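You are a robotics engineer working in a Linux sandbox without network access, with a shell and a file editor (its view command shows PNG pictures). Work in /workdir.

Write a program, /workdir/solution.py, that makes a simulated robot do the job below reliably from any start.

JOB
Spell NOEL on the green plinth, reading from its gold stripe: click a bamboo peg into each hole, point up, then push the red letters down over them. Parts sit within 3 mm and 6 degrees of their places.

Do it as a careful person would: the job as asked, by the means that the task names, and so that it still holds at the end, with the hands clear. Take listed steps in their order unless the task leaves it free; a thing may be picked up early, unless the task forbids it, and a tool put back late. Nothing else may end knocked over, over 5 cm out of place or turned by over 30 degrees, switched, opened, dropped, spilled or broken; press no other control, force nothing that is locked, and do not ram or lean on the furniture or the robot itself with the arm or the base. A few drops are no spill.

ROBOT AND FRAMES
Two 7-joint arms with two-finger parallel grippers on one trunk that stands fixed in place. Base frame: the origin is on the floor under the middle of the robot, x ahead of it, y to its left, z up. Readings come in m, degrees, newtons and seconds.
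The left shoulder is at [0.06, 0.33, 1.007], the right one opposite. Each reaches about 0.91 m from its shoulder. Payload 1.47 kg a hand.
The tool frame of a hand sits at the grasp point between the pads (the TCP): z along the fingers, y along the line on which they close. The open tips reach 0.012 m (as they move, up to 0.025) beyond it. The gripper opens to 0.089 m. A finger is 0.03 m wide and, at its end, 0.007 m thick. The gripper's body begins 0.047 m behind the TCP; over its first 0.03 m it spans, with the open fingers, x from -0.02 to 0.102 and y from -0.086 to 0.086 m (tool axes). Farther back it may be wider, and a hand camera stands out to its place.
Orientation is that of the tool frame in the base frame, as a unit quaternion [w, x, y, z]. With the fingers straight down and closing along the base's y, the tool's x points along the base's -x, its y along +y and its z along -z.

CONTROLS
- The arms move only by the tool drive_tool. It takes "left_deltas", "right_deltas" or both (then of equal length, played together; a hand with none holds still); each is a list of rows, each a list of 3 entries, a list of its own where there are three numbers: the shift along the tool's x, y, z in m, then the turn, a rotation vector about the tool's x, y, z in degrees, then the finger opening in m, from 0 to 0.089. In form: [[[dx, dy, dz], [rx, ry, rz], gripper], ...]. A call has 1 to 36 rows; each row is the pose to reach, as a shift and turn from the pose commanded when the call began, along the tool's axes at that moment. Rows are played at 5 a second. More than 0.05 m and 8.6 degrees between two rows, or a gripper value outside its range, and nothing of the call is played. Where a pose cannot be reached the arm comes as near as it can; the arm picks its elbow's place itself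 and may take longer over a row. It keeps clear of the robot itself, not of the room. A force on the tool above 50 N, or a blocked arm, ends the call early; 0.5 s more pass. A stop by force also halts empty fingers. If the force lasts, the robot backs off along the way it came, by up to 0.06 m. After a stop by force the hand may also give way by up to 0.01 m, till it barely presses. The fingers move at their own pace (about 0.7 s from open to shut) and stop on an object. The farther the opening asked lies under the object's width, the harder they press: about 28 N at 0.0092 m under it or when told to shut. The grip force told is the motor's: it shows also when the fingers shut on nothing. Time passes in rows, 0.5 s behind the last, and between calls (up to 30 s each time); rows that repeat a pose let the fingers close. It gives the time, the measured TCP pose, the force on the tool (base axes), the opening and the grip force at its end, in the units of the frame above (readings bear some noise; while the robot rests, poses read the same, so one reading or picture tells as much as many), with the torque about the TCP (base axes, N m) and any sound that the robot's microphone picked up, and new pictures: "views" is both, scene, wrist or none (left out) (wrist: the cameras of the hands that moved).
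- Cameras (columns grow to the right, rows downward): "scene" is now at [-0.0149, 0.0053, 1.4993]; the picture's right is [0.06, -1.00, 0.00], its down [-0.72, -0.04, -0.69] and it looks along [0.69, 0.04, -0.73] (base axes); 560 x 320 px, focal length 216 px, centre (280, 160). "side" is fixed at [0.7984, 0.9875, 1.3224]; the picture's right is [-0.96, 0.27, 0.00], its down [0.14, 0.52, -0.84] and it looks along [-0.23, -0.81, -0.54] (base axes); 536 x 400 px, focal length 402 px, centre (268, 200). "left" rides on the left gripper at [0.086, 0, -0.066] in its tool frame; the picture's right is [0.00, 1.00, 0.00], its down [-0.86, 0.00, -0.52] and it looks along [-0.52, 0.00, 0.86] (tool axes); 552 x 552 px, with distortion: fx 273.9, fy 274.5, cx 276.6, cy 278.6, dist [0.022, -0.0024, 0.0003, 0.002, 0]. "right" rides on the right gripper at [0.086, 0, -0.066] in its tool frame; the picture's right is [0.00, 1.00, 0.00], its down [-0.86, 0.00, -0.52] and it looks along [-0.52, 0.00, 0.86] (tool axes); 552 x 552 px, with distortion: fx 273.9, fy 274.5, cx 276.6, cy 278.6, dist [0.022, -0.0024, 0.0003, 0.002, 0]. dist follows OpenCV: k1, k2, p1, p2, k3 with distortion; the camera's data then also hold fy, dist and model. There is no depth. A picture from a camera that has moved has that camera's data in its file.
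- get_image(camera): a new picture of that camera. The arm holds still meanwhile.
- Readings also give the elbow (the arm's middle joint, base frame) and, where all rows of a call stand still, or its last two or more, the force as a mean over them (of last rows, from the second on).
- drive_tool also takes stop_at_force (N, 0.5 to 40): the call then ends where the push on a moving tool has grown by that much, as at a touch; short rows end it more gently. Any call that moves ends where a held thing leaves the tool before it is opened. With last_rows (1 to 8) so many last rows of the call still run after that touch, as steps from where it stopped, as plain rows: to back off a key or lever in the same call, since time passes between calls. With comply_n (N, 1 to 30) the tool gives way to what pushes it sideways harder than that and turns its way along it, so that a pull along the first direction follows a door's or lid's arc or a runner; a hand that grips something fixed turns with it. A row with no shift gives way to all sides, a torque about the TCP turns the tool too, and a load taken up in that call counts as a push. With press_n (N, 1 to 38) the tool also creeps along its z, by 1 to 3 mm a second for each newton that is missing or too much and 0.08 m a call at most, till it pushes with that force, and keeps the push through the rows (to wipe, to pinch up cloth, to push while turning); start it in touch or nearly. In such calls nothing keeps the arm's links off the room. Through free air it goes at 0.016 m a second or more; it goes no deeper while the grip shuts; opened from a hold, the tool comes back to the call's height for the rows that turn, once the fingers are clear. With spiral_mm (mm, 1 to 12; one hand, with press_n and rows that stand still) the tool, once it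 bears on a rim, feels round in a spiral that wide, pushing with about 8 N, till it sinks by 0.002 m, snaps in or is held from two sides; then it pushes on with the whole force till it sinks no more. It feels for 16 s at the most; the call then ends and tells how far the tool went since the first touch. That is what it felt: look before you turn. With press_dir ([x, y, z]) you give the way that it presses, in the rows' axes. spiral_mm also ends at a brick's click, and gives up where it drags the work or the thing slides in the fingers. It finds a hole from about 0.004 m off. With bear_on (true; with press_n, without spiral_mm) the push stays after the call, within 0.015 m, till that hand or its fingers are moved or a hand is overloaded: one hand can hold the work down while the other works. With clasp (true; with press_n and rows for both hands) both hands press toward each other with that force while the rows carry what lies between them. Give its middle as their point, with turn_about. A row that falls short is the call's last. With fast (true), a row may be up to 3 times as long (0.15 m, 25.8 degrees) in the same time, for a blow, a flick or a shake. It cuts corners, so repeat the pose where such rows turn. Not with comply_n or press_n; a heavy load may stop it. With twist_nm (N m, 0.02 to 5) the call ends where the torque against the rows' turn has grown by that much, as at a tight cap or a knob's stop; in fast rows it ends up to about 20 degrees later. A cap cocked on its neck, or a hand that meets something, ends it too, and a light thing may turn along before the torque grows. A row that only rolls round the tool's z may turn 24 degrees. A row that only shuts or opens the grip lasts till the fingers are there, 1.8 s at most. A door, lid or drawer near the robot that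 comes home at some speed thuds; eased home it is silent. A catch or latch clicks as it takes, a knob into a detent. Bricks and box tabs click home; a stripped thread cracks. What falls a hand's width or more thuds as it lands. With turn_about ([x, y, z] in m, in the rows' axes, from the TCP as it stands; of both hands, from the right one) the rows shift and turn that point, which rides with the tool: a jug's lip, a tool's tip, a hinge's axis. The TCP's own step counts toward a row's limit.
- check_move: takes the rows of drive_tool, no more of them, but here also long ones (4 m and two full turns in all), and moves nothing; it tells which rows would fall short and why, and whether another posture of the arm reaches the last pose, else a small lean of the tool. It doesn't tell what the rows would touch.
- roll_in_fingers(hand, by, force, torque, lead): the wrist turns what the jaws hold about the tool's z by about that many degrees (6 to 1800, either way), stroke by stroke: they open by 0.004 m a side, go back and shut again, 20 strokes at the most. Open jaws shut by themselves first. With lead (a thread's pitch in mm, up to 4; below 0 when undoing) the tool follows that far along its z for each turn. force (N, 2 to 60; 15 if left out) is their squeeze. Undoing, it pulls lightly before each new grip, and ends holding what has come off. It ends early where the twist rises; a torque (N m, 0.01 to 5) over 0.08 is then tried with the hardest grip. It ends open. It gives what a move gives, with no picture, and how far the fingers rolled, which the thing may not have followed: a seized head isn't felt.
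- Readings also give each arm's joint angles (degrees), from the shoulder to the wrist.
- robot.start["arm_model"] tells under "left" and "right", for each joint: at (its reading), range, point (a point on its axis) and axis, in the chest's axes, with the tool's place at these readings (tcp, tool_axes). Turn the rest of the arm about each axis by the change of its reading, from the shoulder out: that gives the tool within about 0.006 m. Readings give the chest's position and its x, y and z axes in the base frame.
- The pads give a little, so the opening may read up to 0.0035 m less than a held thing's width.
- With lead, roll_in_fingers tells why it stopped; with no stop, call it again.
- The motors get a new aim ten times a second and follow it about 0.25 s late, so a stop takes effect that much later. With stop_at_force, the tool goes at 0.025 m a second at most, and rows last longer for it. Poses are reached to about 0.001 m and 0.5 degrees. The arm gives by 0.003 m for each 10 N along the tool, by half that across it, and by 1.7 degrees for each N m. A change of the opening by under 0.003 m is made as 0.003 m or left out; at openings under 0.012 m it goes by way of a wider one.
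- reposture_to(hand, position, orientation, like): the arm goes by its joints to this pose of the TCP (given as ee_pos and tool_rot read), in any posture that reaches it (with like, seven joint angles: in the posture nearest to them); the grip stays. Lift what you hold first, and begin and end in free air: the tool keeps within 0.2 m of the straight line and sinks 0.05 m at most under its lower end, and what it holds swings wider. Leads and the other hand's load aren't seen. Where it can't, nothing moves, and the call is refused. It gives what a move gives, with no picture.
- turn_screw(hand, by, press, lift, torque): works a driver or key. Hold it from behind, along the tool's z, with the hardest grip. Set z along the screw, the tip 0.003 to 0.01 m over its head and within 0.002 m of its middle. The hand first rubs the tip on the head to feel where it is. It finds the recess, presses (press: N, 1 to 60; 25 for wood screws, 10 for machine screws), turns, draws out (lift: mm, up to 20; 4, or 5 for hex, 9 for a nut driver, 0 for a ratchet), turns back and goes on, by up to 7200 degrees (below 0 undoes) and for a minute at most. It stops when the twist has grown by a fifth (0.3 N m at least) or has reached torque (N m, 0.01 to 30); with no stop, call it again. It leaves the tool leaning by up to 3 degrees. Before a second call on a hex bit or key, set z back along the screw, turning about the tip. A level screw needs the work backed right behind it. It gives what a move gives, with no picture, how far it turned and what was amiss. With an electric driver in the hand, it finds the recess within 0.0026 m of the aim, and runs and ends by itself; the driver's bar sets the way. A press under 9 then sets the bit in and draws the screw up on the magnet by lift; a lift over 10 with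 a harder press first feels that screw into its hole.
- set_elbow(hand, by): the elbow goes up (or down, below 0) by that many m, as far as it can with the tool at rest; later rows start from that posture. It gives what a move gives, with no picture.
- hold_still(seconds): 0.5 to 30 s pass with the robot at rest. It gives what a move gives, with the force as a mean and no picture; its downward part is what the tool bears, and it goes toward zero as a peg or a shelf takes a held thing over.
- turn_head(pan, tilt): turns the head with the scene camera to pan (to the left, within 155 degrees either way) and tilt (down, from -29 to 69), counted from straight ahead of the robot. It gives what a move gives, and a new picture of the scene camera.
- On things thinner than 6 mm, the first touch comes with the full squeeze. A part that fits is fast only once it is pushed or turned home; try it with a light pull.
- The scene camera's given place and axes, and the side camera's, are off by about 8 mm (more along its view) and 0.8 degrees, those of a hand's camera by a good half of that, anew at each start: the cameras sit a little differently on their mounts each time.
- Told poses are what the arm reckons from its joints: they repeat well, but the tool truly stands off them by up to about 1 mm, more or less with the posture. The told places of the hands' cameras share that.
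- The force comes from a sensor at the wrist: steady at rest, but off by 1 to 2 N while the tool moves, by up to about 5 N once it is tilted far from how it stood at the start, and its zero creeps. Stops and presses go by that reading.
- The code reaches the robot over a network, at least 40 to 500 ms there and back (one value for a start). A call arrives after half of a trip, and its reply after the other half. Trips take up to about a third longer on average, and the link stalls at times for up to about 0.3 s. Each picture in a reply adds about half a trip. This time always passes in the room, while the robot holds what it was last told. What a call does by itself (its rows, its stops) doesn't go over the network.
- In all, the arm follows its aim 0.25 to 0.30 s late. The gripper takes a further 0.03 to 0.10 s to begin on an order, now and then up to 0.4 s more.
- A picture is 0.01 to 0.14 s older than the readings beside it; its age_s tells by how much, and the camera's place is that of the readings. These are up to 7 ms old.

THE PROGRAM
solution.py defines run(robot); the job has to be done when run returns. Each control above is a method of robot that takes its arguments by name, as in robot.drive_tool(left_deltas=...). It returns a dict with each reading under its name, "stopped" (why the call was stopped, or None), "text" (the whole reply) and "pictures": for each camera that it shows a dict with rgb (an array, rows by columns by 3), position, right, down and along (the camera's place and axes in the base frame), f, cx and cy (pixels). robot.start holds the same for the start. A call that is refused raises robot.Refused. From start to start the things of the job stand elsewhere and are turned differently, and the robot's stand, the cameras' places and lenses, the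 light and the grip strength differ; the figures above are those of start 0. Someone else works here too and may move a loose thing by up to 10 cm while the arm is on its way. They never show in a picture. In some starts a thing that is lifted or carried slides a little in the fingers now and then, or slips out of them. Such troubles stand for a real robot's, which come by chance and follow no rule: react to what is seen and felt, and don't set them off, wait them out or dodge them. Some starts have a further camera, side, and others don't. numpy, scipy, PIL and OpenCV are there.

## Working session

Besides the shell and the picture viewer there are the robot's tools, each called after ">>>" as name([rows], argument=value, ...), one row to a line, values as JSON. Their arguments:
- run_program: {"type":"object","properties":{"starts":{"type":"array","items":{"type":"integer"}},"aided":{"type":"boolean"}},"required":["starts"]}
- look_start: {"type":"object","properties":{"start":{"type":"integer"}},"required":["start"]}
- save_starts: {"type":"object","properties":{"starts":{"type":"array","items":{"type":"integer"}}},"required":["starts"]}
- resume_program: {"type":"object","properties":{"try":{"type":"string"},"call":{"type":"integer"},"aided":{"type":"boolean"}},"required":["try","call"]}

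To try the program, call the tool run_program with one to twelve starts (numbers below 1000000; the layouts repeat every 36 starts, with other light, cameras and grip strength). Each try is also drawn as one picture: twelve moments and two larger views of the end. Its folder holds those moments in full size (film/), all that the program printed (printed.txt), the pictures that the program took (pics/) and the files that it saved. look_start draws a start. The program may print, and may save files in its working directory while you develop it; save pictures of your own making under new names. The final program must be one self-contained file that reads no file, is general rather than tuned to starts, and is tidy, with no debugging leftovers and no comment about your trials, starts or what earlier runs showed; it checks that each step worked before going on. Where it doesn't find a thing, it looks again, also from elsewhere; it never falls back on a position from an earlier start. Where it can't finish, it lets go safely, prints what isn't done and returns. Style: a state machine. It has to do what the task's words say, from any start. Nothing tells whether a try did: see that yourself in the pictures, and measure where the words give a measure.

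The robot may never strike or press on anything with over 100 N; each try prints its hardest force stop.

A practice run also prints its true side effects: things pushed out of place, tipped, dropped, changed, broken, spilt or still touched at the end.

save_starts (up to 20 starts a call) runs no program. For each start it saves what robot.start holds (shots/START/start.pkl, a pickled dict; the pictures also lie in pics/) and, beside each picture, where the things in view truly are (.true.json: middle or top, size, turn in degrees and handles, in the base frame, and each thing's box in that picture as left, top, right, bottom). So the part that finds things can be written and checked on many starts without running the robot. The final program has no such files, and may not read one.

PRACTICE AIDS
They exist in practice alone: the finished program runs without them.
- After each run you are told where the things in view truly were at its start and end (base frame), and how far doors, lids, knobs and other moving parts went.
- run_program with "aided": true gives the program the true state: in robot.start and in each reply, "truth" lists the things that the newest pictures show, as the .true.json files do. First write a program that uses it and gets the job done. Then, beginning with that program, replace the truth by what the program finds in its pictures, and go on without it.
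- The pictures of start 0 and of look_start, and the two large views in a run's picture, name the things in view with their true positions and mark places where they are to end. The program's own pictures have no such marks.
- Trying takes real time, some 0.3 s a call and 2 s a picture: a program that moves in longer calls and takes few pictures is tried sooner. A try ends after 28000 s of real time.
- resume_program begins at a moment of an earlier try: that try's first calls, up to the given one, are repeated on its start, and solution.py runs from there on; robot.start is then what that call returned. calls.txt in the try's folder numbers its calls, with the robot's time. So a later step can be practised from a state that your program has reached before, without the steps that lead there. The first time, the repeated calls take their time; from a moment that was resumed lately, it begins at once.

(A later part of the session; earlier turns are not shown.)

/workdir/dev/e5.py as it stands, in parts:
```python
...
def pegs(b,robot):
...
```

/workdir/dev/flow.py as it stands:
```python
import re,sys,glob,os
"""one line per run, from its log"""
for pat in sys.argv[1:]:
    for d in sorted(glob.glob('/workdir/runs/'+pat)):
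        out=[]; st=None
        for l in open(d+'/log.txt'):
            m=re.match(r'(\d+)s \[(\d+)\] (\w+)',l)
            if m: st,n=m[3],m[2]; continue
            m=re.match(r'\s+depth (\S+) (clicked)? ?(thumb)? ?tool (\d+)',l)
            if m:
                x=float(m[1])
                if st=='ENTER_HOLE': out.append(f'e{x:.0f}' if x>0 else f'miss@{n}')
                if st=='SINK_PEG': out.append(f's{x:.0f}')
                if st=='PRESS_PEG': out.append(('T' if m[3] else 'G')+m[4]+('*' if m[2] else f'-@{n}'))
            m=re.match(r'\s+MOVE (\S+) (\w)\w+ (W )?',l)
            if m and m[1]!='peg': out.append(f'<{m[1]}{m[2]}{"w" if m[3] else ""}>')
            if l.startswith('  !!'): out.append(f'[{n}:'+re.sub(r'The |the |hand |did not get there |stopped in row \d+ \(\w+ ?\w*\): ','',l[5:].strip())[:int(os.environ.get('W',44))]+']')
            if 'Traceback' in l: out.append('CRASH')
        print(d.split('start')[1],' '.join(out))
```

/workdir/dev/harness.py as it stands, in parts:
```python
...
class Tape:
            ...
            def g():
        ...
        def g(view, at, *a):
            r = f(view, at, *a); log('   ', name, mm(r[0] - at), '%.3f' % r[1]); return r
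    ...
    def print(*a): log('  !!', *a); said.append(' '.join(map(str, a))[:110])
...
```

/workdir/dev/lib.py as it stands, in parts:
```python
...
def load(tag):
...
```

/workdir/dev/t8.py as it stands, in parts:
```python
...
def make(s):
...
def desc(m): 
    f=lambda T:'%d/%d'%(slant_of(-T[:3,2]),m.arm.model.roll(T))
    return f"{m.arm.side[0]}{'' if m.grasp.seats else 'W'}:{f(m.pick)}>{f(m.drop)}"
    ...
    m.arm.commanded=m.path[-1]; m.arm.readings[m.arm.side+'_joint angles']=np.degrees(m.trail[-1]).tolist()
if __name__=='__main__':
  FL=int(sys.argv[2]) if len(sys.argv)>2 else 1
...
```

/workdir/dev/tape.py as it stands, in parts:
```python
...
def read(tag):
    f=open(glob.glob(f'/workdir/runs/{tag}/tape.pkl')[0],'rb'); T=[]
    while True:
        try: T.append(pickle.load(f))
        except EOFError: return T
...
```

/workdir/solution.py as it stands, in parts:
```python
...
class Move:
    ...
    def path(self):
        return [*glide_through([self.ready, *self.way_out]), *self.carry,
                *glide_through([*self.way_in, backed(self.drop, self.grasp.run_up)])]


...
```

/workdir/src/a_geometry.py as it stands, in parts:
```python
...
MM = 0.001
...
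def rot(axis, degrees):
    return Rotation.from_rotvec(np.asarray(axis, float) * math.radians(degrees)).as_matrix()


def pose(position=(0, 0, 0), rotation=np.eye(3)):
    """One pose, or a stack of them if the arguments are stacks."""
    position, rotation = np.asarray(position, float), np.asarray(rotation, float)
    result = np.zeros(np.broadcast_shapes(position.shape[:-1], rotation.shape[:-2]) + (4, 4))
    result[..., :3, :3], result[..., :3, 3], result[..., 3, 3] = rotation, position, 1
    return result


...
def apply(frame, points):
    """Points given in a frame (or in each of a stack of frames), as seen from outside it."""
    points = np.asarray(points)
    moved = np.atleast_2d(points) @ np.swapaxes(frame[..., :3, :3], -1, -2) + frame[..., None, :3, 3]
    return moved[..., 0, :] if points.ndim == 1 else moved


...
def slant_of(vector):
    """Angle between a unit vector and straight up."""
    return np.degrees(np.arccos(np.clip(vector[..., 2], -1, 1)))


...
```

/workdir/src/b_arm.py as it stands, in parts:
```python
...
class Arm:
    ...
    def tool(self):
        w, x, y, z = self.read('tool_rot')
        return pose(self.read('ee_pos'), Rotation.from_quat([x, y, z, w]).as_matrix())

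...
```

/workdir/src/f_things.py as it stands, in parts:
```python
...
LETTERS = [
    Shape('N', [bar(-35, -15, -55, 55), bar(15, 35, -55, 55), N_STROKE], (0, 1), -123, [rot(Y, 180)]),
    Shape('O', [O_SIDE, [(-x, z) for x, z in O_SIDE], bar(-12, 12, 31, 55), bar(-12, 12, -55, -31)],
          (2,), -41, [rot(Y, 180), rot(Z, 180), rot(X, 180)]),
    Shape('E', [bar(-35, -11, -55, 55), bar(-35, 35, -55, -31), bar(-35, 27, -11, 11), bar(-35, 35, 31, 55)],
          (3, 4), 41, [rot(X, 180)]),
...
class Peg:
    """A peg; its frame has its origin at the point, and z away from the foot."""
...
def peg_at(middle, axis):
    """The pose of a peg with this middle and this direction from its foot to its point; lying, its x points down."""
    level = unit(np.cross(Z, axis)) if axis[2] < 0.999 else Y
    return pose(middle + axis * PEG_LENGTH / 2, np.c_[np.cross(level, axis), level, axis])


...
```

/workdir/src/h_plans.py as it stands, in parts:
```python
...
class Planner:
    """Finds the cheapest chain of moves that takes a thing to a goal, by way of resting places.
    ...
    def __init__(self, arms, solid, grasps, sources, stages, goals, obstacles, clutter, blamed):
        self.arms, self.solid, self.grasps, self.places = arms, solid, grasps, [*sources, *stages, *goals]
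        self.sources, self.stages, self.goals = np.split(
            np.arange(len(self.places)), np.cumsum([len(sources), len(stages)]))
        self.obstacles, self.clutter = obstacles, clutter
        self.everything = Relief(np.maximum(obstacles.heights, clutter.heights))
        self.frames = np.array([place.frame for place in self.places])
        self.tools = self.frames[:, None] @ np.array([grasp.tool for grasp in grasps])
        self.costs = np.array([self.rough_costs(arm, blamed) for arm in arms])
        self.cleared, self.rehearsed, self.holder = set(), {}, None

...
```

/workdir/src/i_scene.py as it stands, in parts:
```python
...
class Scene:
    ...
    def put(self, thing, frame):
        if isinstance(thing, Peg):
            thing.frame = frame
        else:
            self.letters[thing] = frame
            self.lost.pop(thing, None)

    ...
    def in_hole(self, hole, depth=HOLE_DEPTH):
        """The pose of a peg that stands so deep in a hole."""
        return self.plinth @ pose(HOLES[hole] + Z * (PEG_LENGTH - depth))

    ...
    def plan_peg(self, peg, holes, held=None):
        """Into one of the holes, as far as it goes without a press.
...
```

```bash
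cd /workdir && python3 dev/flow.py '026_*'; tail -17 /tmp/t8.out
```

```text
0 e10 s10 T1* e5 s11 T1* e5 s11 T8* e5 s11 T8* e5 s11 T8* e10 s10 T16* <Nlw> [220:FORCED DROP peg 14 19] [220:CARRY: forced drop] e11 s11 T16* [292:Not done: N is not on its pegs; O is not on ]
1 e6 s12 T8* e12 s12 T8* e12 s12 T8* e12 s12 T17* e6 s12 T16* [187:FORCED DROP peg 18 19] [187:CARRY: forced drop] e5 s12 T8* e13 s13 T8* [299:Not done: N is not on its pegs; O is not on ]
11 e11 s11 T1* e5 s12 T1* e12 s12 T0* e5 s12 T0* [147:FORCED DROP peg 6 18] [147:CARRY: forced drop] [167:CARRY: left (held thing left tool; commanded] e12 s12 T8* e12 s12 T8* e13 s13 T0* [272:Not done: N is not on its pegs; O is not on ]
15 e12 s12 T0* [62:FORCED DROP peg 23 26] [62:CARRY: forced drop] e11 s11 T0* e12 s12 T0* e13 s13 T8* e10 s10 T8* miss@196 e7 s13 T0* e6 s12 T0* [270:Not done: N is not on its pegs; O is not on ]
21 [50:FORCED DROP peg 6 18] [50:CARRY: forced drop] e14 s14 T16* e12 s12 T16* e13 s13 T16* e13 s13 s13 G31* e10 s10 s13 G43* miss@230 e9 s9 s9 G15* <Er> e10 s10 T16* [315:Not done: N is not on its pegs; O is not on ]
24 e12 s12 T0* e12 s12 T0* miss@102 e11 s11 T8* e14 s14 T9* e7 s12 T8* e10 s10 T17* [226:FORCED DROP peg 7 19] [226:CARRY: forced drop] miss@252 miss@263 e13 s13 T16* [302:Not done: N is not on its pegs; O is not on ]
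3 e10 s10 T0* e7 s12 T0* e10 s10 T0* [115:FORCED DROP peg 18 19] [115:CARRY: forced drop] miss@122 [128:peg has slid far in fingers.] [155:peg has slid far in fingers.] e5 s11 T0* e6 s12 T0* e7 s13 T0* [271:Not done: no peg is clicked into hole 4; N i]
31 e11 s11 T0* [65:FORCED DROP peg 17 21] [65:CARRY: forced drop] e5 s12 T1* e15 s15 T1* e14 s14 T8* e13 s13 T8* e6 s13 T0* <Olw> <Olw> <Olw> [303:Not done: no peg is clicked into hole 2; N i]
34 e5 s12 T0* e12 s12 T8* e12 s12 T8* e13 s13 T8* [166:FORCED DROP peg 47 47] [166:CARRY: forced drop] miss@189 miss@196 miss@203 miss@211 [218:peg does not go into its hole.] miss@218 e6 s11 T8* <Nrw> e5 s13 T8* <Er> e12 s12 T17* [370:Not done: N is not on its pegs; O is not on ]
5 e12 s12 T0* [68:FORCED DROP peg 5 19] [68:CARRY: forced drop] [73:CARRY: left (held thing left tool; commanded] e12 s12 T8* e6 s13 T8* e5 s12 T17* e11 s11 T16* e11 s11 T8* <Ll> <Ol> <Ol> <Ll> [298:Not done: no peg is clicked into hole 2; N i]
7 [49:FORCED DROP peg 10 19] [49:CARRY: forced drop] miss@75 e9 s9 T1* e12 s12 T1* e6 s12 T1* e6 s12 T1* e5 s10 T1* e6 s12 T0* e5 s11 T1* [284:Not done: N is not on its pegs; O is not on ]
9 [46:FORCED DROP peg 9 19] [46:CARRY: forced drop] e12 s12 T0* e10 s10 T0* e10 s10 T0* e7 s12 T8* e5 s12 T8* e6 s12 T0* e6 s12 T0* [276:Not done: N is not on its pegs; O is not on ]
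19 pegs 0.5s 2.0l 1.8l 0.8l 0.4l 0.8l 0.8r 0.4r | 19 1.7s O1.4^0 E2.7^0 N2.8^0 L5.7lW:15/12>15/46* L2.4^0
20 pegs 0.3s 0.4l 0.3l 0.3l 0.3l 0.5l 0.3l 0.3l | 20 1.3s E1.2^0 O1.2^0 N1.4^0 L1.5^0
21 pegs 0.5s 1.0l 0.9l 0.9l 1.1l 2.7l 3.3r:15/-27>14/-4 3.0r:15/-23>14/-1 | 21 4.6s O4.5l:30/79>30/-83^5 N6.4rW:0/-12>0/48* N4.1l:30/15>30/-87^5 E9.1r:15/74>15/87* E6.5r:29/74>31/-100^10 L8.2l:0/-78>0/-115* L6.0r:45/-153>45/-91^5
22 pegs 0.3s 0.5l 0.3l 0.3l 0.3l 0.6l 0.4l 0.3l | 22 1.7s L1.3^0 E1.5^0 N3.5^0 O10.7lW:15/-7>15/94* O4.9lW:30/75>59/107* O1.1^0
23 pegs 0.5s 1.8l 0.4l 0.4l 0.4l 0.6l 0.4l 0.5r | 23 1.2s O0.7^0 E0.9^0 N1.4^0 L2.6^0
24 pegs 0.5s 0.7l 0.5l 2.4l 1.2l 1.4l 0.6l 0.8r | 24 2.0s O1.2^0 L1.9^0 E4.3r:45/139>45/-103^5 N4.7rW:15/-141>15/63* N1.9^0
25 pegs 0.3s 0.5l 0.3l 0.3l 0.3l 0.5l 0.3l 0.4l | 25 2.8s L1.3^0 N1.4^0 O3.3^0 E6.5rW:14/-102>75/-110* E1.1^0
26 pegs 0.4s 0.4l 0.3l 0.3l 0.3l 0.5l 0.6l 2.0r | 26 1.3s N1.1^0 L2.0^0 E2.8^5 O5.8lW:30/-4>59/76* O1.3^0
27 pegs 0.6s 0.8l 1.4l 0.8l 0.4l 0.8l 0.6r 0.3r | 27 1.2s O0.8^0 N1.9^0 E2.8^5 L3.9^5
28 pegs 0.4s 0.8l 0.3l 0.3l 0.4l 0.6l 0.4l 0.3l | 28 1.3s O0.8^0 L1.5^0 N1.5^0 E3.8^5
29 pegs 0.3s 0.5l 0.3l 0.3l 0.3l 0.6l 0.4l 0.3l | 29 1.0s O1.0^0 E1.7^0 N3.1^0 L3.1^0
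30 pegs 0.3s 0.6l 0.3l 0.3l 0.3l 0.5l 0.3l 0.5l | 30 1.3s O2.0^0 L2.1^0 N2.6^0 E4.1r:0/-131>0/-112* E2.0^0
31 pegs 0.6s 1.1l 3.1l:0/32>0/28 3.1l:0/-7>0/-11 0.6l 0.6l 0.5l 0.4l | 31 1.8s O0.9^0 E1.6^0 L3.1^0 N3.9* N1.5^0
32 pegs 0.7s 0.5l 0.3l 0.3l 1.0l 2.2r 1.2r 0.6r | 32 1.4s N2.1^0 E1.9^0 L3.8^0 O5.4lW:30/-87>59/-105* O1.4^0
33 pegs 0.7s 3.9l:0/-164>0/-139 1.7l 0.6l 0.3l 0.6l 0.3l 0.3l | 33 1.2s O0.6^0 N1.4^0 L1.3^0 E1.4^0
34 pegs 0.6s 0.5l 0.3l 0.3l 1.1l 4.7l:42/46>42/-82 3.1r:15/0>14/-10 FAIL | 34 2.3s O1.7^0 N2.2^0 L5.1lW:15/97>15/-136* L2.1^0 E5.7l:15/128>15/86* E2.8^5
35 pegs 0.3s 0.4l 0.3l 0.3l 0.3l 0.5l 0.4l 0.3l | 35 5.2s E1.3^0 N1.6^0 L2.2^0 O7.2lW:0/-103>0/-87* O4.7lW:44/-106>45/-72* O1.1^0
```

```bash
cd /workdir && for s in 3; do awk '/FORCED/{f=1} f' runs/026_start$s/log.txt | cut -c1-170 | head -120; done
```

```text
  !! FORCED DROP peg 18 19
  !! CARRY: forced drop
208s [120] RECOVER
    MOVE peg left 14/145 > 15/145 from [19.7, -7.5, 49.1] to [21.0, 0.0, 26.0] lean 0 rows 1
208s [120] CARRY
210s [121] CHECK_GRIP
210s [121] AIM_PEG
    locate_end [-1.4, 4.1, -5.3] 0.990
    locate_hole [0.4, 0.6, 0.0] 0.466
    aimed err [-2.4, 5.0, 8.0] tilt 4/1
210s [122] ENTER_HOLE
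    [124] drive_tool {'stopped': 'row 4 (left hand): the force on the tool changed by as much as was asked; the c'}
    [125] drive_tool {'stopped': 'row 22 (left hand): the held thing left the tool; the commanded pose is now the'}
    depth -11.9   tool 19 err [-24.5, 22.4, 28.4] tilt 0/90 yaw -135.0
220s [128] AIM_PEG
    locate_end [2.2, 2.2, -1.3] 0.335
  !! The peg has slid far in the fingers.
    aimed err [-24.5, 22.4, 28.4] tilt 0/90 yaw -135.0
220s [129] PUT_AWAY
220s [129] CHOOSE
220s [129] FIND_PEGS
239s [139] CHOOSE
239s [139] FIND_PEGS
    locate_end [-0.9, -4.0, 3.1] 0.440
    locate_end [-0.7, -4.0, 3.1] 0.601
    locate_end [-1.3, -4.1, 2.3] 0.425
    locate_end [-1.5, -4.5, 2.5] 0.580
    locate_end [-0.5, 5.0, 0.2] 0.181
    locate_end [1.2, 5.0, 0.5] 0.243
    locate_end [0.8, -2.9, -0.5] 0.231
    locate_end [1.2, -4.1, -0.7] 0.301
    locate_end [-0.3, -3.6, 3.5] 0.450
    locate_end [-0.3, -3.6, 3.5] 0.609
    locate_end [-0.7, -4.0, 3.1] 0.429
    locate_end [-0.7, -4.0, 3.1] 0.588
    locate_end [1.2, 1.0, 0.1] 0.280
    locate_end [1.8, 1.6, 0.1] 0.341
    locate_end [0.3, -5.0, -0.3] 0.158
    locate_end [1.5, -5.0, -0.1] 0.228
    locate_end [-3.0, 2.0, -0.9] 0.081
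    locate_end [1.4, 3.9, 3.4] 0.003
    locate_end [0.9, 4.1, 4.1] 0.122
    locate_end [0.9, 4.1, 4.1] 0.093
    locate_end [-2.6, -4.9, -1.8] 0.140
    locate_end [-2.6, -4.9, -1.8] -0.029
    locate_end [2.0, 4.8, 2.6] 0.151
    locate_end [2.0, 4.8, 2.6] 0.085
    locate_end [-0.2, 0.4, -0.7] 0.970
    locate_end [-2.3, 0.8, -1.8] 0.953
    locate_end [-1.4, 1.1, -1.5] 0.955
    locate_end [0.8, 0.3, -0.3] 0.977
    locate_end [0.6, 0.5, 0.1] 0.966
    locate_end [-0.9, 2.0, -1.2] 0.947
    locate_end [-1.5, 1.7, -0.9] 0.914
    locate_end [0.1, 0.1, 0.0] 0.968
    locate_end [-0.4, 1.1, -0.2] 0.969
    locate_end [-1.7, 3.4, -1.2] 0.907
    locate_end [-0.7, 1.2, -0.2] 0.892
    locate_end [0.5, -0.8, 0.2] 0.957
    loose [57.9, 37.9, 3.7] heading -47 err [-0.1, -0.7, 1.2] tilt 90/90 yaw -135.0
239s [139] CHOOSE
    MOVE peg left 29/-149 > 29/138 from [40.0, -120.0, 14.0] to [21.0, 0.0, 26.0] lean 0 rows 46
239s [139] APPROACH
    measure peg misfit 0.097 err [0.1, 0.5, 1.5] tilt 0/0
    [144] check_move {'all short': 'row 20, 21 (row 20: joint 7 at its end (1 is at the shoulder); short by 0.003 m and 102.0 degrees; another posture of the arm reaches 
245s [144] CHOOSE
    MOVE peg right 29/116 > 29/123 from [40.0, -120.0, 14.0] to [21.0, 0.0, 26.0] lean 0 rows 4
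245s [144] APPROACH
    measure peg misfit 0.042 err [0.1, 0.5, 1.5] tilt 0/0
264s [152] GRIP
    w 8.0
268s [154] CARRY
270s [155] CHECK_GRIP
270s [155] AIM_PEG
    locate_end [-0.5, -0.3, -0.9] 0.756
  !! The peg has slid far in the fingers.
    aimed err [0.8, 0.7, 1.0] tilt 0/0
270s [156] PUT_AWAY
    [158] drive_tool {'stopped': 'row 6 (right hand): the force on the tool changed by as much as was asked; the '}
278s [160] CHOOSE
278s [160] FIND_PEGS
    loose [57.9, 37.9, 3.7] heading -47 err [-0.1, -0.7, 1.2] tilt 90/90 yaw -135.0
301s [171] CHOOSE
301s [171] FIND_PEGS
    loose [57.9, 37.9, 3.7] heading -47 err [-0.1, -0.7, 1.2] tilt 90/90 yaw -135.0
    loose [239.9, -123.8, 13.7] heading -161 err [0.0, 0.6, 1.2] tilt 0/0
301s [171] CHOOSE
    MOVE peg right 15/135 > 15/124 from [239.9, -123.8, 13.7] to [142.0, 0.0, 26.0] lean 0 rows 4
301s [171] APPROACH
    measure peg misfit 0.0 err [-0.4, 0.9, 1.1] tilt 0/0
308s [175] GRIP
    w 8.0
312s [177] CARRY
314s [178] CHECK_GRIP
314s [178] AIM_PEG
    locate_end [0.1, -0.1, 0.2] 0.995
    locate_hole [-1.0, 0.4, 0.0] 0.934
    aimed err [-0.8, 1.7, 1.8] tilt 0/0
314s [179] ENTER_HOLE
    [181] drive_tool {'stopped': 'row 14 (right hand): the force on the tool changed by as much as was asked; the'}
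    depth 5.0   tool 15 err [-0.3, 1.3, 1.5] tilt 0/0
319s [181] SINK_PEG
    depth 11.2   tool 15 err [-1.2, 1.3, 1.3] tilt 0/0
322s [183] LET_GO
324s [185] CHOOSE
    MOVE peg right 0/129 > 0/129 from [142.0, 0.0, 26.8] to [142.0, 0.0, 20.0] lean 0 rows 1
324s [185] APPROACH
    measure peg misfit 0.0 err [-1.4, 1.4, 1.2] tilt 0/0
327s [189] PRESS_PEG
    [191] drive_tool {'stopped': 'row 11 (right hand): the force on the tool changed by as much as was asked; the'}
    [192] drive_tool {'heard': 'snap'}
    depth 20.2 clicked thumb tool 0 err [-5.3, 0.4, 0.3] tilt 0/1
339s [195] LET_GO
340s [196] CHOOSE
    MOVE peg left 15/93 > 15/86 from [80.0, -120.0, 14.0] to [53.0, 0.0, 26.0] lean 0 rows 4
340s [196] APPROACH
    measure peg misfit 0.02 err [0.0, 0.5, 1.5] tilt 0/0
358s [205] GRIP
    w 8.0
362s [207] CARRY
```

```bash
cd /workdir && cat dev/t49.py; awk '/FORCED/{f=1} f' runs/026_start31/log.txt | grep -v locate_end | cut -c1-170 | head -30;  awk '/FORCED/{f=1} f' runs/026_start5/log.txt | grep -v locate_end | cut -c1-170 | head -40
```

```text
from t8 import *
rng=np.random.default_rng(int(sys.argv[3]) if len(sys.argv)>3 else 0); res=[]
for s in eval(sys.argv[1]):
  for trial in range(int(sys.argv[2])):
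    sc=make(s); k=rng.integers(0,7)
    for i in range(k): sc.pegs[i]=Peg(sc.in_hole(i),.776,i); sc.pegs[i].home=True
    del sc.pegs[k]; ob=sc.obstacles()
    while True:
        x,y=HOLES[k,0]+rng.normal()*.04,rng.uniform(-.17,.08); ax=rot(Z,rng.uniform(0,360))@X
        if rng.random()<.15:  # rolled against a wall
            y=rng.choice([-.1003,-.0347]); ax=rot(Z,rng.choice([90,-90])+rng.normal()*2)@X
        g=apply(sc.plinth,[x,y,0]); lv=kit_levels(np.array([x,y,0.]))
        stand=rng.random()<.25; fr=peg_at(g+Z*(lv+PEG_RADIUS),ax) if not stand else peg_at(g+Z*(lv+.019),Z); p=Peg(fr); pts=apply(fr,p.surface)
        line=sc.local(apply(fr,np.linspace(0.3,.7,5)[:,None]*Peg.foot))
        if (ob.under(pts,0)<=.776+lv+1e-4).all() and (kit_levels(line)==lv).all(): break
    sc.pegs.append(p); t0=time.time(); c,m=sc.plan_peg(p,[k]); late=''
    if not m:
        sc.pegs=[Peg(sc.in_hole(i),.776,i) for i in range(7) if i!=k]+[p]; c,m=sc.plan_peg(p,[k]); late='late'
    near=min(np.linalg.norm(apply(f,sh.surface)[:,:2]-fr[:2,3],axis=1).min() for sh,f in sc.letters.items())
    print(s,k,'x %4.0f y %4.0f lv %3.0f head %4.0f letter %3.0f'%(x*1e3,y*1e3,lv*1e3,heading_of(ax),near*1e3),'ST'*stand,'FAIL' if not m else late+'%.1f %s'%(c,desc(m)),'%.1fs'%(time.time()-t0),flush=True)
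  !! FORCED DROP peg 17 21
  !! CARRY: forced drop
136s [70] RECOVER
136s [70] PUT_AWAY
136s [70] CHOOSE
136s [70] FIND_PEGS
159s [80] CHOOSE
159s [80] FIND_PEGS
    loose [-92.4, -79.2, -20.4] heading -179 err [0.5, -0.2, 0.4] tilt 90/90 yaw -90.0
159s [80] CHOOSE
    MOVE peg left 0/7 > 0/3 from [-40.0, -120.0, 14.0] to [-41.0, 0.0, 26.0] lean 0 rows 10
159s [80] APPROACH
    measure peg misfit 0.0 err [0.8, 0.1, 0.8] tilt 0/0
171s [86] GRIP
    w 8.0
175s [88] CARRY
179s [89] CHECK_GRIP
179s [89] AIM_PEG
    locate_hole [0.4, -1.0, 0.0] 0.928
    aimed err [0.6, 0.5, 0.9] tilt 0/0
179s [90] ENTER_HOLE
    [92] drive_tool {'stopped': 'row 13 (left hand): the force on the tool changed by as much as was asked; the '}
    depth 5.1   tool 0 err [0.8, 0.5, 0.7] tilt 0/0
184s [92] SINK_PEG
    depth 12.2   tool 0 err [0.9, 0.3, 0.6] tilt 0/0
187s [94] LET_GO
192s [98] CHOOSE
    MOVE peg left 0/3 > 0/3 from [-41.0, 0.0, 25.8] to [-41.0, 0.0, 20.0] lean 0 rows 1
192s [98] APPROACH
    measure peg misfit 0.022 err [1.3, -0.4, -0.8] tilt 0/0
  !! FORCED DROP peg 5 19
  !! CARRY: forced drop
140s [73] RECOVER
    MOVE peg left 14/-98 > 15/-102 from [-82.3, -105.0, 37.7] to [-98.0, 0.0, 26.0] lean 0 rows 3
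140s [73] CARRY
    [74] drive_tool {'stopped': 'row 4 (left hand): the held thing left the tool; the commanded pose is now the '}
  !! CARRY: the left hand did not get there (stopped in row 4 (left hand): the held thing left the tool; the commanded pose is now the measured one)
142s [74] RECOVER
142s [74] PUT_AWAY
142s [74] CHOOSE
142s [74] FIND_PEGS
165s [85] CHOOSE
165s [85] FIND_PEGS
182s [91] CHOOSE
182s [91] FIND_PEGS
    loose [-154.7, 180.6, -32.3] heading 104 err [0.6, -0.5, -0.3] tilt 90/90 yaw -167.0
182s [91] CHOOSE
    MOVE peg left 15/-108 > 15/-113 from [-40.0, -120.0, 14.0] to [-41.0, 0.0, 26.0] lean 0 rows 4
182s [91] APPROACH
    measure peg misfit 0.0 err [-0.4, 0.0, -0.0] tilt 0/0
190s [95] GRIP
    w 8.1
194s [97] CARRY
197s [98] CHECK_GRIP
197s [98] AIM_PEG
    locate_hole [0.6, -1.0, 0.0] 0.950
    aimed err [-0.9, 0.9, -0.2] tilt 0/0
197s [99] ENTER_HOLE
    [101] drive_tool {'stopped': 'row 9 (left hand): the force on the tool changed by as much as was asked; the c'}
    depth 12.5   tool 15 err [-0.9, 0.3, -0.5] tilt 0/1
211s [103] SINK_PEG
    depth 12.5   tool 15 err [-0.9, 0.3, -0.5] tilt 0/1
211s [103] LET_GO
216s [107] CHOOSE
    MOVE peg left 8/-146 > 8/-146 from [-41.0, 0.0, 25.5] to [-41.0, 0.0, 20.0] lean 0 rows 1
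216s [107] APPROACH
    measure peg misfit 0.038 err [-1.5, -0.4, -0.8] tilt 0/0
220s [111] PRESS_PEG
    [113] drive_tool {'stopped': 'row 9 (left hand): the force on the tool changed by as much as was asked; the c'}
    [115] hold_still {'heard': 'snap'}
```

```bash
cd /workdir && awk '/FORCED/{f=1} f' runs/026_start31/log.txt | grep -E "MOVE|!!|cpu|loose" | cut -c1-170 | tail -14; cat > dev/t57.py <<'EOF'
from t8 import *
def case(s,k,point,head,moved={},late=True):
    sc=make(s); sc.pegs=[Peg(sc.in_hole(i),.776,i) for i in range(7) if i!=k]
    for n,(p,yaw) in moved.items(): sc.put([l for l in LETTERS if l.name==n][0],pose(p,rot(Z,yaw)))
    ax=rot(Z,head)@X; p=Peg(peg_at(apply(sc.plinth,np.array(point)*MM)-ax*.019,ax)); sc.pegs.append(p)
    planners=[]; P0=Planner.plan
    def plan(self): planners.append(self); return P0(self)
    Planner.plan=plan
    t0=time.time(); c,m=sc.plan_peg(p,[k]); Planner.plan=P0
    print(s,'FAIL' if not m else '%.1f %s'%(c,desc(m)),'%.1fs'%(time.time()-t0))
    pl=planners[0]; ok=np.isfinite(pl.costs[:,0]); print(' source grasps',ok.sum(1),'rehearsed',len(pl.rehearsed),sum(v is not None for v in pl.rehearsed.values()))
    for i in np.flatnonzero(ok.any(0)): g=pl.grasps[i]; print('   ',i,'tilt %.0f'%slant_of(-g.tool[:3,2]),'span',g.span,g.opening,pl.costs[:,0,i].round(1))
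    return sc,pl
if __name__=='__main__':
    case(31,1,(-92.4,-79.2,-20.4),-179,{'O':((.571,.406,.807),-30)})
    case(31,1,(-92.4,-79.2,-20.0),-179,{'O':((.571,.406,.807),-30)})
    case(3,3,(57.9,37.9,3.7),-47)
    case(3,3,(57.9,37.9,4),-47)
EOF
python3 dev/t57.py
```

```text
    MOVE peg left 29/-93 > 30/135 from [40.0, -120.0, 14.0] to [53.0, 0.0, 26.0] lean 0 rows 38
    MOVE peg left 29/-93 > 30/118 from [40.0, -120.0, 14.0] to [53.0, 0.0, 26.0] lean 0 rows 36
    MOVE peg left 29/-93 > 30/104 from [40.0, -120.0, 14.0] to [53.0, 0.0, 26.0] lean 0 rows 34
    MOVE peg left 29/-93 > 30/90 from [40.0, -120.0, 14.0] to [53.0, 0.0, 26.0] lean 0 rows 32
    MOVE peg left 14/-115 > 15/-119 from [40.0, -120.0, 14.0] to [53.0, 0.0, 26.0] lean 0 rows 4
    MOVE peg left 8/-122 > 8/-122 from [53.0, 0.0, 25.0] to [53.0, 0.0, 20.0] lean 0 rows 1
    MOVE peg left 15/-127 > 15/-132 from [80.0, -120.0, 14.0] to [101.0, 0.0, 26.0] lean 0 rows 4
    MOVE peg left 8/-149 > 8/-149 from [101.0, 0.0, 25.2] to [101.0, 0.0, 20.0] lean 0 rows 1
    MOVE peg left 15/-140 > 15/-145 from [120.0, -120.0, 14.0] to [142.0, 0.0, 26.0] lean 0 rows 4
    MOVE peg right 0/-142 > 0/-142 from [142.0, 0.0, 25.3] to [142.0, 0.0, 20.0] lean 0 rows 1
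    MOVE O left W 0/-142 > 0/-148 from [-77.0, -161.0, 30.9] to [-235.0, -125.0, 31.0] lean 0 rows 5
    MOVE O left W 0/-148 > 0/-123 from [-235.1, -123.3, 31.0] to [-280.0, -125.0, 31.0] lean 0 rows 5
    MOVE O left W 0/-123 > 0/-128 from [-280.2, -124.0, 31.1] to [-325.0, -125.0, 31.0] lean 0 rows 2
  !! Not done: no peg is clicked into hole 2; the N is not on its pegs; the O is not on its pegs; the E is not on its pegs; the L is not on its pegs.
31 FAIL 0.8s
 source grasps [0 0] rehearsed 0 0
31 3.5 lW:40/-149>50/-86 1.9s
 source grasps [62 36] rehearsed 1 1
    0 tilt 30 span 0.008 0.024 [3.9 2.9]
    1 tilt 30 span 0.008 0.024 [3.8 2.8]
    2 tilt 30 span 0.008 0.024 [3.8 2.8]
    3 tilt 30 span 0.008 0.024 [3.9 2.9]
    4 tilt 30 span 0.008 0.015 [4.4 3.4]
    5 tilt 30 span 0.008 0.015 [4.3 3.3]
    6 tilt 30 span 0.008 0.015 [4.3 3.3]
    7 tilt 30 span 0.008 0.015 [4.4 3.4]
    9 tilt 40 span 0.008 0.024 [3.  2.5]
    10 tilt 40 span 0.008 0.024 [3.  2.5]
    11 tilt 40 span 0.008 0.024 [3.1 2.6]
    13 tilt 40 span 0.008 0.015 [3.5 3. ]
    14 tilt 40 span 0.008 0.015 [3.5 3. ]
    15 tilt 40 span 0.008 0.015 [3.6 3.1]
    17 tilt 50 span 0.008 0.024 [2.2 2.3]
    18 tilt 50 span 0.008 0.024 [2.2 2.3]
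    19 tilt 50 span 0.008 0.024 [2.3 2.4]
    21 tilt 50 span 0.008 0.015 [2.7 2.8]
    22 tilt 50 span 0.008 0.015 [2.7 2.8]
    23 tilt 50 span 0.008 0.015 [2.8 2.9]
    26 tilt 60 span 0.008 0.024 [1.9 2.1]
    27 tilt 60 span 0.008 0.024 [2.  2.2]
    30 tilt 60 span 0.008 0.015 [2.4 2.6]
    31 tilt 60 span 0.008 0.015 [2.5 2.7]
    38 tilt 75 span 0.008 0.015 [2.3 inf]
    39 tilt 75 span 0.008 0.015 [2.4 3.4]
    40 tilt 90 span 0.008 0.024 [1.7 inf]
    42 tilt 90 span 0.008 0.024 [ 2. inf]
    43 tilt 90 span 0.008 0.015 [2.2 inf]
    45 tilt 90 span 0.008 0.015 [2.5 inf]
    46 tilt 105 span 0.008 0.024 [1.9 inf]
    47 tilt 105 span 0.008 0.024 [1.8 inf]
    48 tilt 105 span 0.008 0.024 [1.8 inf]
    49 tilt 105 span 0.008 0.024 [1.9 inf]
    50 tilt 105 span 0.008 0.015 [2.4 inf]
    51 tilt 105 span 0.008 0.015 [2.3 inf]
    52 tilt 105 span 0.008 0.015 [2.3 inf]
    53 tilt 105 span 0.008 0.015 [2.4 inf]
    118 tilt 105 span 0.008 0.024 [2.2 inf]
    119 tilt 105 span 0.008 0.024 [2.1 inf]
    120 tilt 105 span 0.008 0.024 [2.1 inf]
    121 tilt 105 span 0.008 0.024 [2.2 inf]
    122 tilt 105 span 0.008 0.015 [2.7 inf]
    123 tilt 105 span 0.008 0.015 [2.6 inf]
    124 tilt 105 span 0.008 0.015 [2.6 inf]
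    125 tilt 105 span 0.008 0.015 [2.7 inf]
    126 tilt 90 span 0.008 0.024 [1.9 inf]
    127 tilt 90 span 0.008 0.024 [2.2 inf]
    129 tilt 90 span 0.008 0.015 [2.4 inf]
    130 tilt 90 span 0.008 0.015 [2.7 inf]
    136 tilt 75 span 0.008 0.015 [2.5 3. ]
    137 tilt 75 span 0.008 0.015 [2.4 inf]
    140 tilt 60 span 0.008 0.024 [2.  1.8]
    141 tilt 60 span 0.008 0.024 [1.9 1.7]
    144 tilt 60 span 0.008 0.015 [2.5 2.3]
    145 tilt 60 span 0.008 0.015 [2.4 2.2]
    148 tilt 50 span 0.008 0.024 [1.9 2. ]
    149 tilt 50 span 0.008 0.024 [1.8 1.9]
    150 tilt 50 span 0.008 0.024 [1.9 1.9]
    152 tilt 50 span 0.008 0.015 [2.4 2.5]
    153 tilt 50 span 0.008 0.015 [2.3 2.4]
    154 tilt 50 span 0.008 0.015 [2.4 2.4]
3 FAIL 0.8s
 source grasps [0 0] rehearsed 0 0
3 9.1 lW:15/-19>15/-89 9.9s
 source grasps [39 43] rehearsed 2 2
    42 tilt 90 span 0.008 0.024 [inf 1.9]
    45 tilt 90 span 0.008 0.015 [inf 2.4]
    48 tilt 105 span 0.008 0.024 [2.  1.5]
    49 tilt 105 span 0.008 0.024 [2.1 1.6]
    51 tilt 105 span 0.008 0.015 [2.5 2. ]
    52 tilt 105 span 0.008 0.015 [2.5 2. ]
    53 tilt 105 span 0.008 0.015 [2.6 2.1]
    57 tilt 120 span 0.008 0.024 [2.1 1.8]
    60 tilt 120 span 0.008 0.015 [2.5 2.2]
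    61 tilt 120 span 0.008 0.015 [2.6 2.3]
    65 tilt 130 span 0.008 0.024 [2. 2.]
    68 tilt 130 span 0.008 0.015 [2.4 2.4]
    69 tilt 130 span 0.008 0.015 [2.5 2.5]
    77 tilt 140 span 0.008 0.015 [3.2 2.8]
    98 tilt 140 span 0.008 0.015 [3.3 3. ]
    102 tilt 130 span 0.008 0.024 [2.1 2.2]
    106 tilt 130 span 0.008 0.015 [2.6 2.7]
    107 tilt 130 span 0.008 0.015 [2.5 2.6]
    110 tilt 120 span 0.008 0.024 [1.9 2. ]
    114 tilt 120 span 0.008 0.015 [2.4 2.5]
    115 tilt 120 span 0.008 0.015 [2.3 2.4]
    118 tilt 105 span 0.008 0.024 [1.8 1.8]
    119 tilt 105 span 0.008 0.024 [1.7 1.7]
    122 tilt 105 span 0.008 0.015 [2.3 2.3]
    123 tilt 105 span 0.008 0.015 [2.2 2.2]
    124 tilt 105 span 0.008 0.015 [2.1 2.2]
    127 tilt 90 span 0.008 0.024 [inf 2.1]
    130 tilt 90 span 0.008 0.015 [inf 2.6]
    172 tilt 90 span 0.038 0.047 [3.6 4.6]
    173 tilt 90 span 0.038 0.047 [3.2 3.8]
    174 tilt 90 span 0.038 0.047 [3.  3.1]
    175 tilt 90 span 0.038 0.047 [2.8 2.9]
    176 tilt 90 span 0.038 0.047 [2.6 2.7]
    177 tilt 90 span 0.038 0.047 [2.9 2.7]
    178 tilt 90 span 0.038 0.047 [3.1 2.9]
    179 tilt 90 span 0.038 0.047 [2.8 2.6]
    190 tilt 90 span 0.038 0.047 [2.7 3.1]
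    191 tilt 90 span 0.038 0.047 [2.6 3.1]
    192 tilt 90 span 0.038 0.047 [2.8 3.4]
    193 tilt 90 span 0.038 0.047 [2.4 3.1]
    194 tilt 90 span 0.038 0.047 [2.6 3.1]
    195 tilt 90 span 0.038 0.047 [2.8 3. ]
    196 tilt 90 span 0.038 0.047 [3.1 3.6]
```

```bash
cd /workdir && cat dev/tape.py | head -40; grep -h "fall short\|all short" runs/02[3-6]*/log.txt | cut -c1-260 | head -30
```

```text
from lib import *
def read(tag):
    f=open(glob.glob(f'/workdir/runs/{tag}/tape.pkl')[0],'rb'); T=[]
    while True:
        try: T.append(pickle.load(f))
        except EOFError: return T
class Rec:
    def __init__(s,tag,upto=10**6):
        s.T=read(tag); rd=dict(s.T[0][2]); s.arms=[Arm(None,rd,h) for h in('left','right')]; s.V={}; s.rd=rd
        for n,(name,args,r) in enumerate(s.T[:upto+1]):
            if isinstance(r,dict) and name!='check_move': rd.update(r)
            if name=='get_image':
                a=s.arms[args['camera']=='right']; v=View(r['pictures'][a.side],s.arms,a); v.truth=r.get('truth',[]); v.n=n; v.tools=[x.tool for x in s.arms]; v.widths=[x.width for x in s.arms]; s.V[n]=v
        s.TP=true_plinth(int(tag.split('start')[1])); V=list(s.V.values())[:12]
        s.S=[(v,*m[:2]) for v in V if (m:=match_holes(v,s.TP))]; s.P,s.res=calibrate(s.S,s.TP,s.arms); [v.recalibrated() for v in V]
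    def letter(s,v,k):
        for t in v.truth:
            if t['name']=='tall letter '+k.name.lower(): return pose(t['centre'],rot(Z,t['yaw']))
def tile(v,c,r,things=(),chan=None,size=260):
    im,M=crop(v,c,r,size)
    if chan:
        a=cv2.warpAffine(getattr(v,chan),M,(size,size)); im=cv2.cvtColor((128+120*a).astype(np.uint8),cv2.COLOR_GRAY2BGR)
    for k,f,col in things:
        for piece in k.pieces:
            p=v.project(apply(f,piece))@M[:,:2].T+M[:,2]; cv2.polylines(im,[cv2.convexHull(np.rint(p*16).astype(np.int32))],True,col,1,cv2.LINE_AA,4)
    cv2.putText(im,str(getattr(v,'n','')),(3,14),0,.5,(255,255,255),1); return im
    [271] check_move {'all short': 'row 21, 22, 23, 24, 25, 26, 27, 28, 29, 30, 31, 32, 33, 34, 35, 36 (row 21: joint 7 at its end (1 is at the shoulder); short by 0.001 m and 103.0 degrees; another posture of the arm reaches the last pose)'}
    [193] check_move {'all short': 'row 23, 24, 25, 26, 27, 28, 29, 30, 31, 32, 33, 34, 35, 36 (row 23: joint 7 at its end (1 is at the shoulder); short by 0.002 m and 85.0 degrees; another posture of the arm reaches the last pose)'}
    [197] check_move {'all short': 'row 24, 25, 26, 27, 28, 29, 30, 31, 32, 33, 34, 35, 36 (row 24: joint 7 at its end (1 is at the shoulder); short by 0.002 m and 87.0 degrees; another posture of the arm reaches the last pose)'}
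    [272] check_move {'all short': 'row 21, 22, 23, 24, 25, 26, 27, 28, 29, 30, 31, 32, 33, 34, 35, 36 (row 21: joint 7 at its end (1 is at the shoulder); short by 0.002 m and 87.0 degrees; another posture of the arm reaches the last pose)'}
    [275] check_move {'all short': 'row 21, 22, 23, 24, 25, 26, 27, 28, 29, 30, 31, 32, 33, 34, 35, 36 (row 21: joint 7 at its end (1 is at the shoulder); short by 0.002 m and 82.0 degrees; another posture of the arm reaches the last pose)'}
    [278] check_move {'all short': 'row 21, 22, 23, 24, 25, 26, 27, 28, 29, 30, 31, 32, 33, 34, 35, 36 (row 21: joint 7 at its end (1 is at the shoulder); short by 0.002 m and 107.0 degrees; another posture of the arm reaches the last pose)'}
    [165] check_move {'all short': 'row 26 (row 26: the arm is stretched; short by 0.008 m and 315.0 degrees; another posture of the arm reaches the last pose)'}
    [168] check_move {'all short': 'row 26 (row 26: the arm is stretched; short by 0.008 m and 315.0 degrees; another posture of the arm reaches the last pose)'}
    [183] check_move {'all short': 'row 22, 23, 24, 25, 26, 27, 28, 29, 30, 31, 32, 33, 34, 35, 36 (row 22: joint 7 at its end (1 is at the shoulder); short by 0.002 m and 106.0 degrees; another posture of the arm reaches the last pose)'}
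    [186] check_move {'all short': 'row 22, 23, 24, 25, 26, 27, 28, 29, 30, 31, 32, 33, 34, 35, 36 (row 22: joint 7 at its end (1 is at the shoulder); short by 0.002 m and 99.0 degrees; another posture of the arm reaches the last pose)'}
    [181] check_move {'all short': 'row 23, 24, 25, 26, 27, 28, 29, 30, 31, 32, 33, 34, 35, 36 (row 23: joint 7 at its end (1 is at the shoulder); short by 0.001 m and 85.0 degrees; another posture of the arm reaches the last pose)'}
    [159] check_move {'all short': 'row 22, 23, 24, 25, 26, 27, 28, 29, 30, 31, 32, 33, 34, 35, 36 (row 22: joint 7 at its end (1 is at the shoulder); short by 0.002 m and 105.0 degrees; another posture of the arm reaches the last pose)'}
    [162] check_move {'all short': 'row 22, 23, 24, 25, 26, 27, 28, 29, 30, 31, 32, 33, 34, 35, 36 (row 22: joint 7 at its end (1 is at the shoulder); short by 0.002 m and 114.0 degrees; another posture of the arm reaches the last pose)'}
    [305] check_move {'all short': 'row 29 (row 29: the arm is stretched; short by 0.018 m and 229.0 degrees; another posture of the arm reaches the last pose)'}
    [309] check_move {'all short': 'row 29 (row 29: the arm is stretched; short by 0.009 m and 244.0 degrees; another posture of the arm reaches the last pose)'}
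    [279] check_move {'all short': 'row 28 (row 28: the arm is stretched; short by 0.007 m and 330.0 degrees; another posture of the arm reaches the last pose)'}
    [284] check_move {'all short': 'row 27 (row 27: the arm is stretched; short by 0.007 m and 328.0 degrees; another posture of the arm reaches the last pose)'}
    [406] check_move {'all short': 'row 28 (row 28: the arm is stretched; short by 0.008 m and 330.0 degrees; another posture of the arm reaches the last pose)'}
    [157] check_move {'all short': 'row 24, 25, 26, 27, 28, 29, 30, 31, 32, 33, 34, 35, 36 (row 24: joint 7 at its end (1 is at the shoulder); short by 0.002 m and 73.0 degrees; another posture of the arm reaches the last pose)'}
    [160] check_move {'all short': 'row 26, 27, 28, 29, 30, 31, 32, 33, 34, 35, 36 (row 26: joint 7 at its end (1 is at the shoulder); short by 0.002 m and 69.0 degrees; another posture of the arm reaches the last pose)'}
    [163] check_move {'all short': 'row 28, 29, 30, 31, 32, 33, 34, 35, 36 (row 28: joint 7 at its end (1 is at the shoulder); short by 0.001 m and 72.0 degrees; another posture of the arm reaches the last pose)'}
    [311] check_move {'all short': 'row 26, 27, 28, 29, 30, 31, 32, 33, 34, 35, 36 (row 26: the arm is stretched; short by 0.008 m and 193.0 degrees; another posture of the arm reaches the last pose)'}
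    [314] check_move {'all short': 'row 26, 27, 28, 29, 30, 31, 32, 33, 34, 35, 36 (row 26: joint 7 at its end (1 is at the shoulder); short by 0.004 m and 112.0 degrees; another posture of the arm reaches the last pose)'}
    [145] check_move {'all short': 'row 29, 30, 31, 32, 33, 34, 35, 36 (row 29: joint 7 at its end (1 is at the shoulder); short by 0.0 m and 40.0 degrees; another posture of the arm reaches the last pose)'}
    [148] check_move {'all short': 'row 30, 31, 32, 33, 34, 35 (row 30: joint 7 at its end (1 is at the shoulder); short by 0.0 m and 44.0 degrees; another posture of the arm reaches the last pose)'}
    [151] check_move {'all short': 'row 30, 31, 32, 33 (row 30: joint 7 at its end (1 is at the shoulder); short by 0.001 m and 48.0 degrees; another posture of the arm reaches the last pose)'}
    [181] check_move {'all short': 'row 26 (row 26: the arm is stretched; short by 0.008 m and 315.0 degrees; another posture of the arm reaches the last pose)'}
    [184] check_move {'all short': 'row 24, 25, 26, 27, 28, 29, 30, 31, 32, 33, 34, 35, 36 (row 24: the arm is stretched; short by 0.007 m and 268.0 degrees; another posture of the arm reaches the last pose)'}
    [215] check_move {'all short': 'row 26 (row 26: the arm is stretched; short by 0.008 m and 315.0 degrees; another posture of the arm reaches the last pose)'}
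    [399] check_move {'all short': 'row 21, 22, 23, 24, 25, 26, 27, 28, 29, 30, 31, 32, 33, 34, 35, 36 (row 21: joint 7 at its end (1 is at the shoulder); short by 0.007 m and 98.0 degrees; another posture of the arm reaches the last pose)'}
```

```bash
cd /workdir && grep -h "REFUSED" runs/0*/log.txt | cut -c1-200 | sed 's/\[[0-9]*\]//' | cut -c1-110 | sort | uniq -c | sort -rn | head; cat > dev/t58.py <<'EOF'
from tape import *
# largest relative turn in drive calls
import collections
big=[]
for d in sorted(glob.glob('runs/026_*'))[:12]:
    T=read(d.split('/')[1])
    for n,(name,a,r) in enumerate(T):
        if name=='drive_tool':
            rows=a.get('left_deltas') or a.get('right_deltas'); v=np.array([x[1] for x in rows])
            j=np.linalg.norm(np.diff(np.vstack([0*Z,v]),axis=0),axis=1).max()
            if j>8.6 or np.linalg.norm(v,axis=1).max()>170: print(d,n,len(rows),'jump %.1f'%j,'max %.0f'%np.linalg.norm(v,axis=1).max(),r if isinstance(r,str) else r['stopped'], '%.1f'%(r['time_s']-T[n-1][2].get('time_s',0)) if isinstance(r,dict) and isinstance(T[n-1][2],dict) else '')
    if d.endswith('start3'): pickle.dump(T[144][1],open('/tmp/cm.pkl','wb')); print(T[144][0])
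    del T
EOF
python3 dev/t58.py
```

```text
     16      reposture_to REFUSED it found no way there; nothing moved
     14      drive_tool REFUSED row 1 steps farther than a row can; nothing moved
check_move
runs/026_start34 164 29 jump 353.1 max 180 None 282.1
runs/026_start5 86 26 jump 7.7 max 177 None 171.8
```

```bash
cd /workdir && grep -l "steps farther" runs/0*/log.txt; python3 - <<'EOF'
import sys; sys.path.insert(0,'dev')
from tape import *
T=read('026_start34'); print([ (n,T[n][0],T[n][2].get('time_s')) for n in range(160,168)])
a=pickle.load(open('/tmp/cm.pkl','rb')); rows=a['left_deltas']
open('solution.py','w').write(f'''
import numpy as np
rows={rows!r}
def run(robot):
    print({{k:v for k,v in robot.check_move(left_deltas=rows).items() if 'short' in k or k=='text'}})
    last=np.zeros(3)
    for r in rows:
        v=np.array(r[1]); w=v-360*v/(np.linalg.norm(v)+1e-9)
        last=min((v,w),key=lambda u:np.linalg.norm(u-last)); r[1]=last.tolist()
    print(np.round([np.linalg.norm(r[1]) for r in rows]))
    print({{k:v for k,v in robot.check_move(left_deltas=rows).items() if 'short' in k or k=='text'}})
''')
EOF
```

```text
runs/023_start34/log.txt
[(160, 'check_move', None), (161, 'drive_tool', 274.8), (162, 'get_image', None), (163, 'check_move', None), (164, 'drive_tool', 282.1), (165, 'get_image', None), (166, 'check_move', None), (167, 'drive_tool', 285.1)]
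```

>>> resume_program(try="026_start3", call=143)

```text
start 3: the program ran to its end; ended at 245 s after 2 calls; force stops 0; side effects: none; picture: runs/027_start3/film.png
truly, at the start (base frame, m): tall letter n middle [0.54, -0.29, 0.807], turned -107.0 degrees; tall letter o middle [0.686, 0.391, 0.807], turned -52.0 degrees; tall letter e middle [0.647, -0.29, 0.807], turned -50.0 degrees; tall letter l middle [0.586, 0.301, 0.807], turned -95.0 degrees; bamboo peg middle [0.525, 0.15, 0.771], turned -90.0 degrees; bamboo peg middle [0.525, 0.11, 0.771], turned -90.0 degrees; bamboo peg middle [0.525, 0.07, 0.771], turned -90.0 degrees; bamboo peg middle [0.525, 0.03, 0.771], turned -90.0 degrees; bamboo peg middle [0.525, -0.01, 0.771], turned -90.0 degrees; bamboo peg middle [0.525, -0.05, 0.771], turned -90.0 degrees; bamboo peg middle [0.525, -0.09, 0.771], turned -90.0 degrees; sign kit board middle [0.585, 0.03, 0.752], turned -90.0 degrees; sign plinth middle [0.645, 0.03, 0.764], turned -90.0 degrees
truly, at the end (base frame, m): tall letter n middle [0.54, -0.29, 0.807], turned -107.0 degrees; tall letter o middle [0.686, 0.391, 0.807], turned -52.0 degrees; tall letter e middle [0.647, -0.29, 0.807], turned -50.0 degrees; tall letter l middle [0.586, 0.301, 0.807], turned -95.0 degrees; bamboo peg middle [0.646, 0.177, 0.776], turned -87.0 degrees; bamboo peg middle [0.646, 0.127, 0.776], turned -90.0 degrees; bamboo peg middle [0.646, 0.07, 0.776], turned -88.0 degrees; bamboo peg middle [0.67, -0.013, 0.78], turned -135.0 degrees; bamboo peg middle [0.525, -0.01, 0.771], turned -90.0 degrees; bamboo peg middle [0.525, -0.05, 0.771], turned -90.0 degrees; bamboo peg middle [0.525, -0.09, 0.771], turned -90.0 degrees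; sign kit board middle [0.585, 0.03, 0.752], turned -90.0 degrees; sign plinth middle [0.646, 0.029, 0.764], turned -90.0 degrees; ballpoint pen middle [0.823, -0.063, 0.744], turned -180.0 degrees; foam letter b middle [0.833, 0.006, 0.761], turned 171.0 degrees; full stop template middle [0.833, -0.112, 0.74], turned -90.0 degrees
truly, parts that move: second pink pin box lid turns from 0 (shut) to 95 (open) degrees: -0 at the start, -0 to -0 on the way, -0 at the end
{'text': 'left hand would fall short: row 20, 21 (row 20: joint 7 at its end (1 is at the shoulder); short by 0.003 m and 102.0 degrees; another posture of the arm reaches the last pose)', 'left hand would fall short': 'row 20, 21 (row 20: joint 7 at its end (1 is at the shoulder); short by 0.003 m and 102.0 degrees; another posture of the arm reaches the last pose)'}
[  0.   0.   7.  14.  28.  35.  49.  56.  70.  77.  91.  98. 105. 119.
 126. 139. 146. 160. 167. 181. 188. 202. 209. 222. 229. 236. 250. 257.
 270. 277. 290. 296. 309. 315. 315. 315.]
{'text': 'every row is in reach'}
```

```bash
cd /workdir && grep -B8 -m1 "steps farther" runs/023_start34/log.txt | cut -c1-200; cat > solution.py <<'EOF'
import numpy as np
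def run(robot):
    r=robot.drive_tool(left_deltas=[[[0,0,-.03*i],[0,0,0],.024] for i in (1,2,3,4)])
    print(r['left_joint angles'],r['time_s'])
    s=-1 if r['left_joint angles'][6]>0 else 1
    for s in (1,-1):
        rows=[[[0,0,0],[0,0,s*7*i],.024] for i in range(1,37)]
        c=robot.check_move(left_deltas=rows); print(c['text'])
        if 'every' in c['text']:
            r=robot.drive_tool(left_deltas=rows); print(r['left_joint angles'],r['time_s'],r['stopped'])
EOF
```

```text
ENTRY - n1 tool 42 off 0.0 0.0 depth 3.9 3.9 5.4 9.2 true 9 tilt 0 pl 0 moved 0.0 0.0 
    off [0.0, -0.0, 2.8] [1.1, 0.9, 5.2] w 8.2
353s [187] LET_GO
357s [190] CHOOSE
    MOVE peg right 14/-10 > 15/-27 from [101.0, 0.0, 28.8] to [101.0, 0.0, 20.0] lean 0 rows 5
357s [190] APPROACH
    measure peg misfit 0.0 err [0.3, -0.9, -0.5] tilt 0/1
362s [194] PRESS_PEG
    [197] drive_tool REFUSED row 1 steps farther than a row can; nothing moved
```

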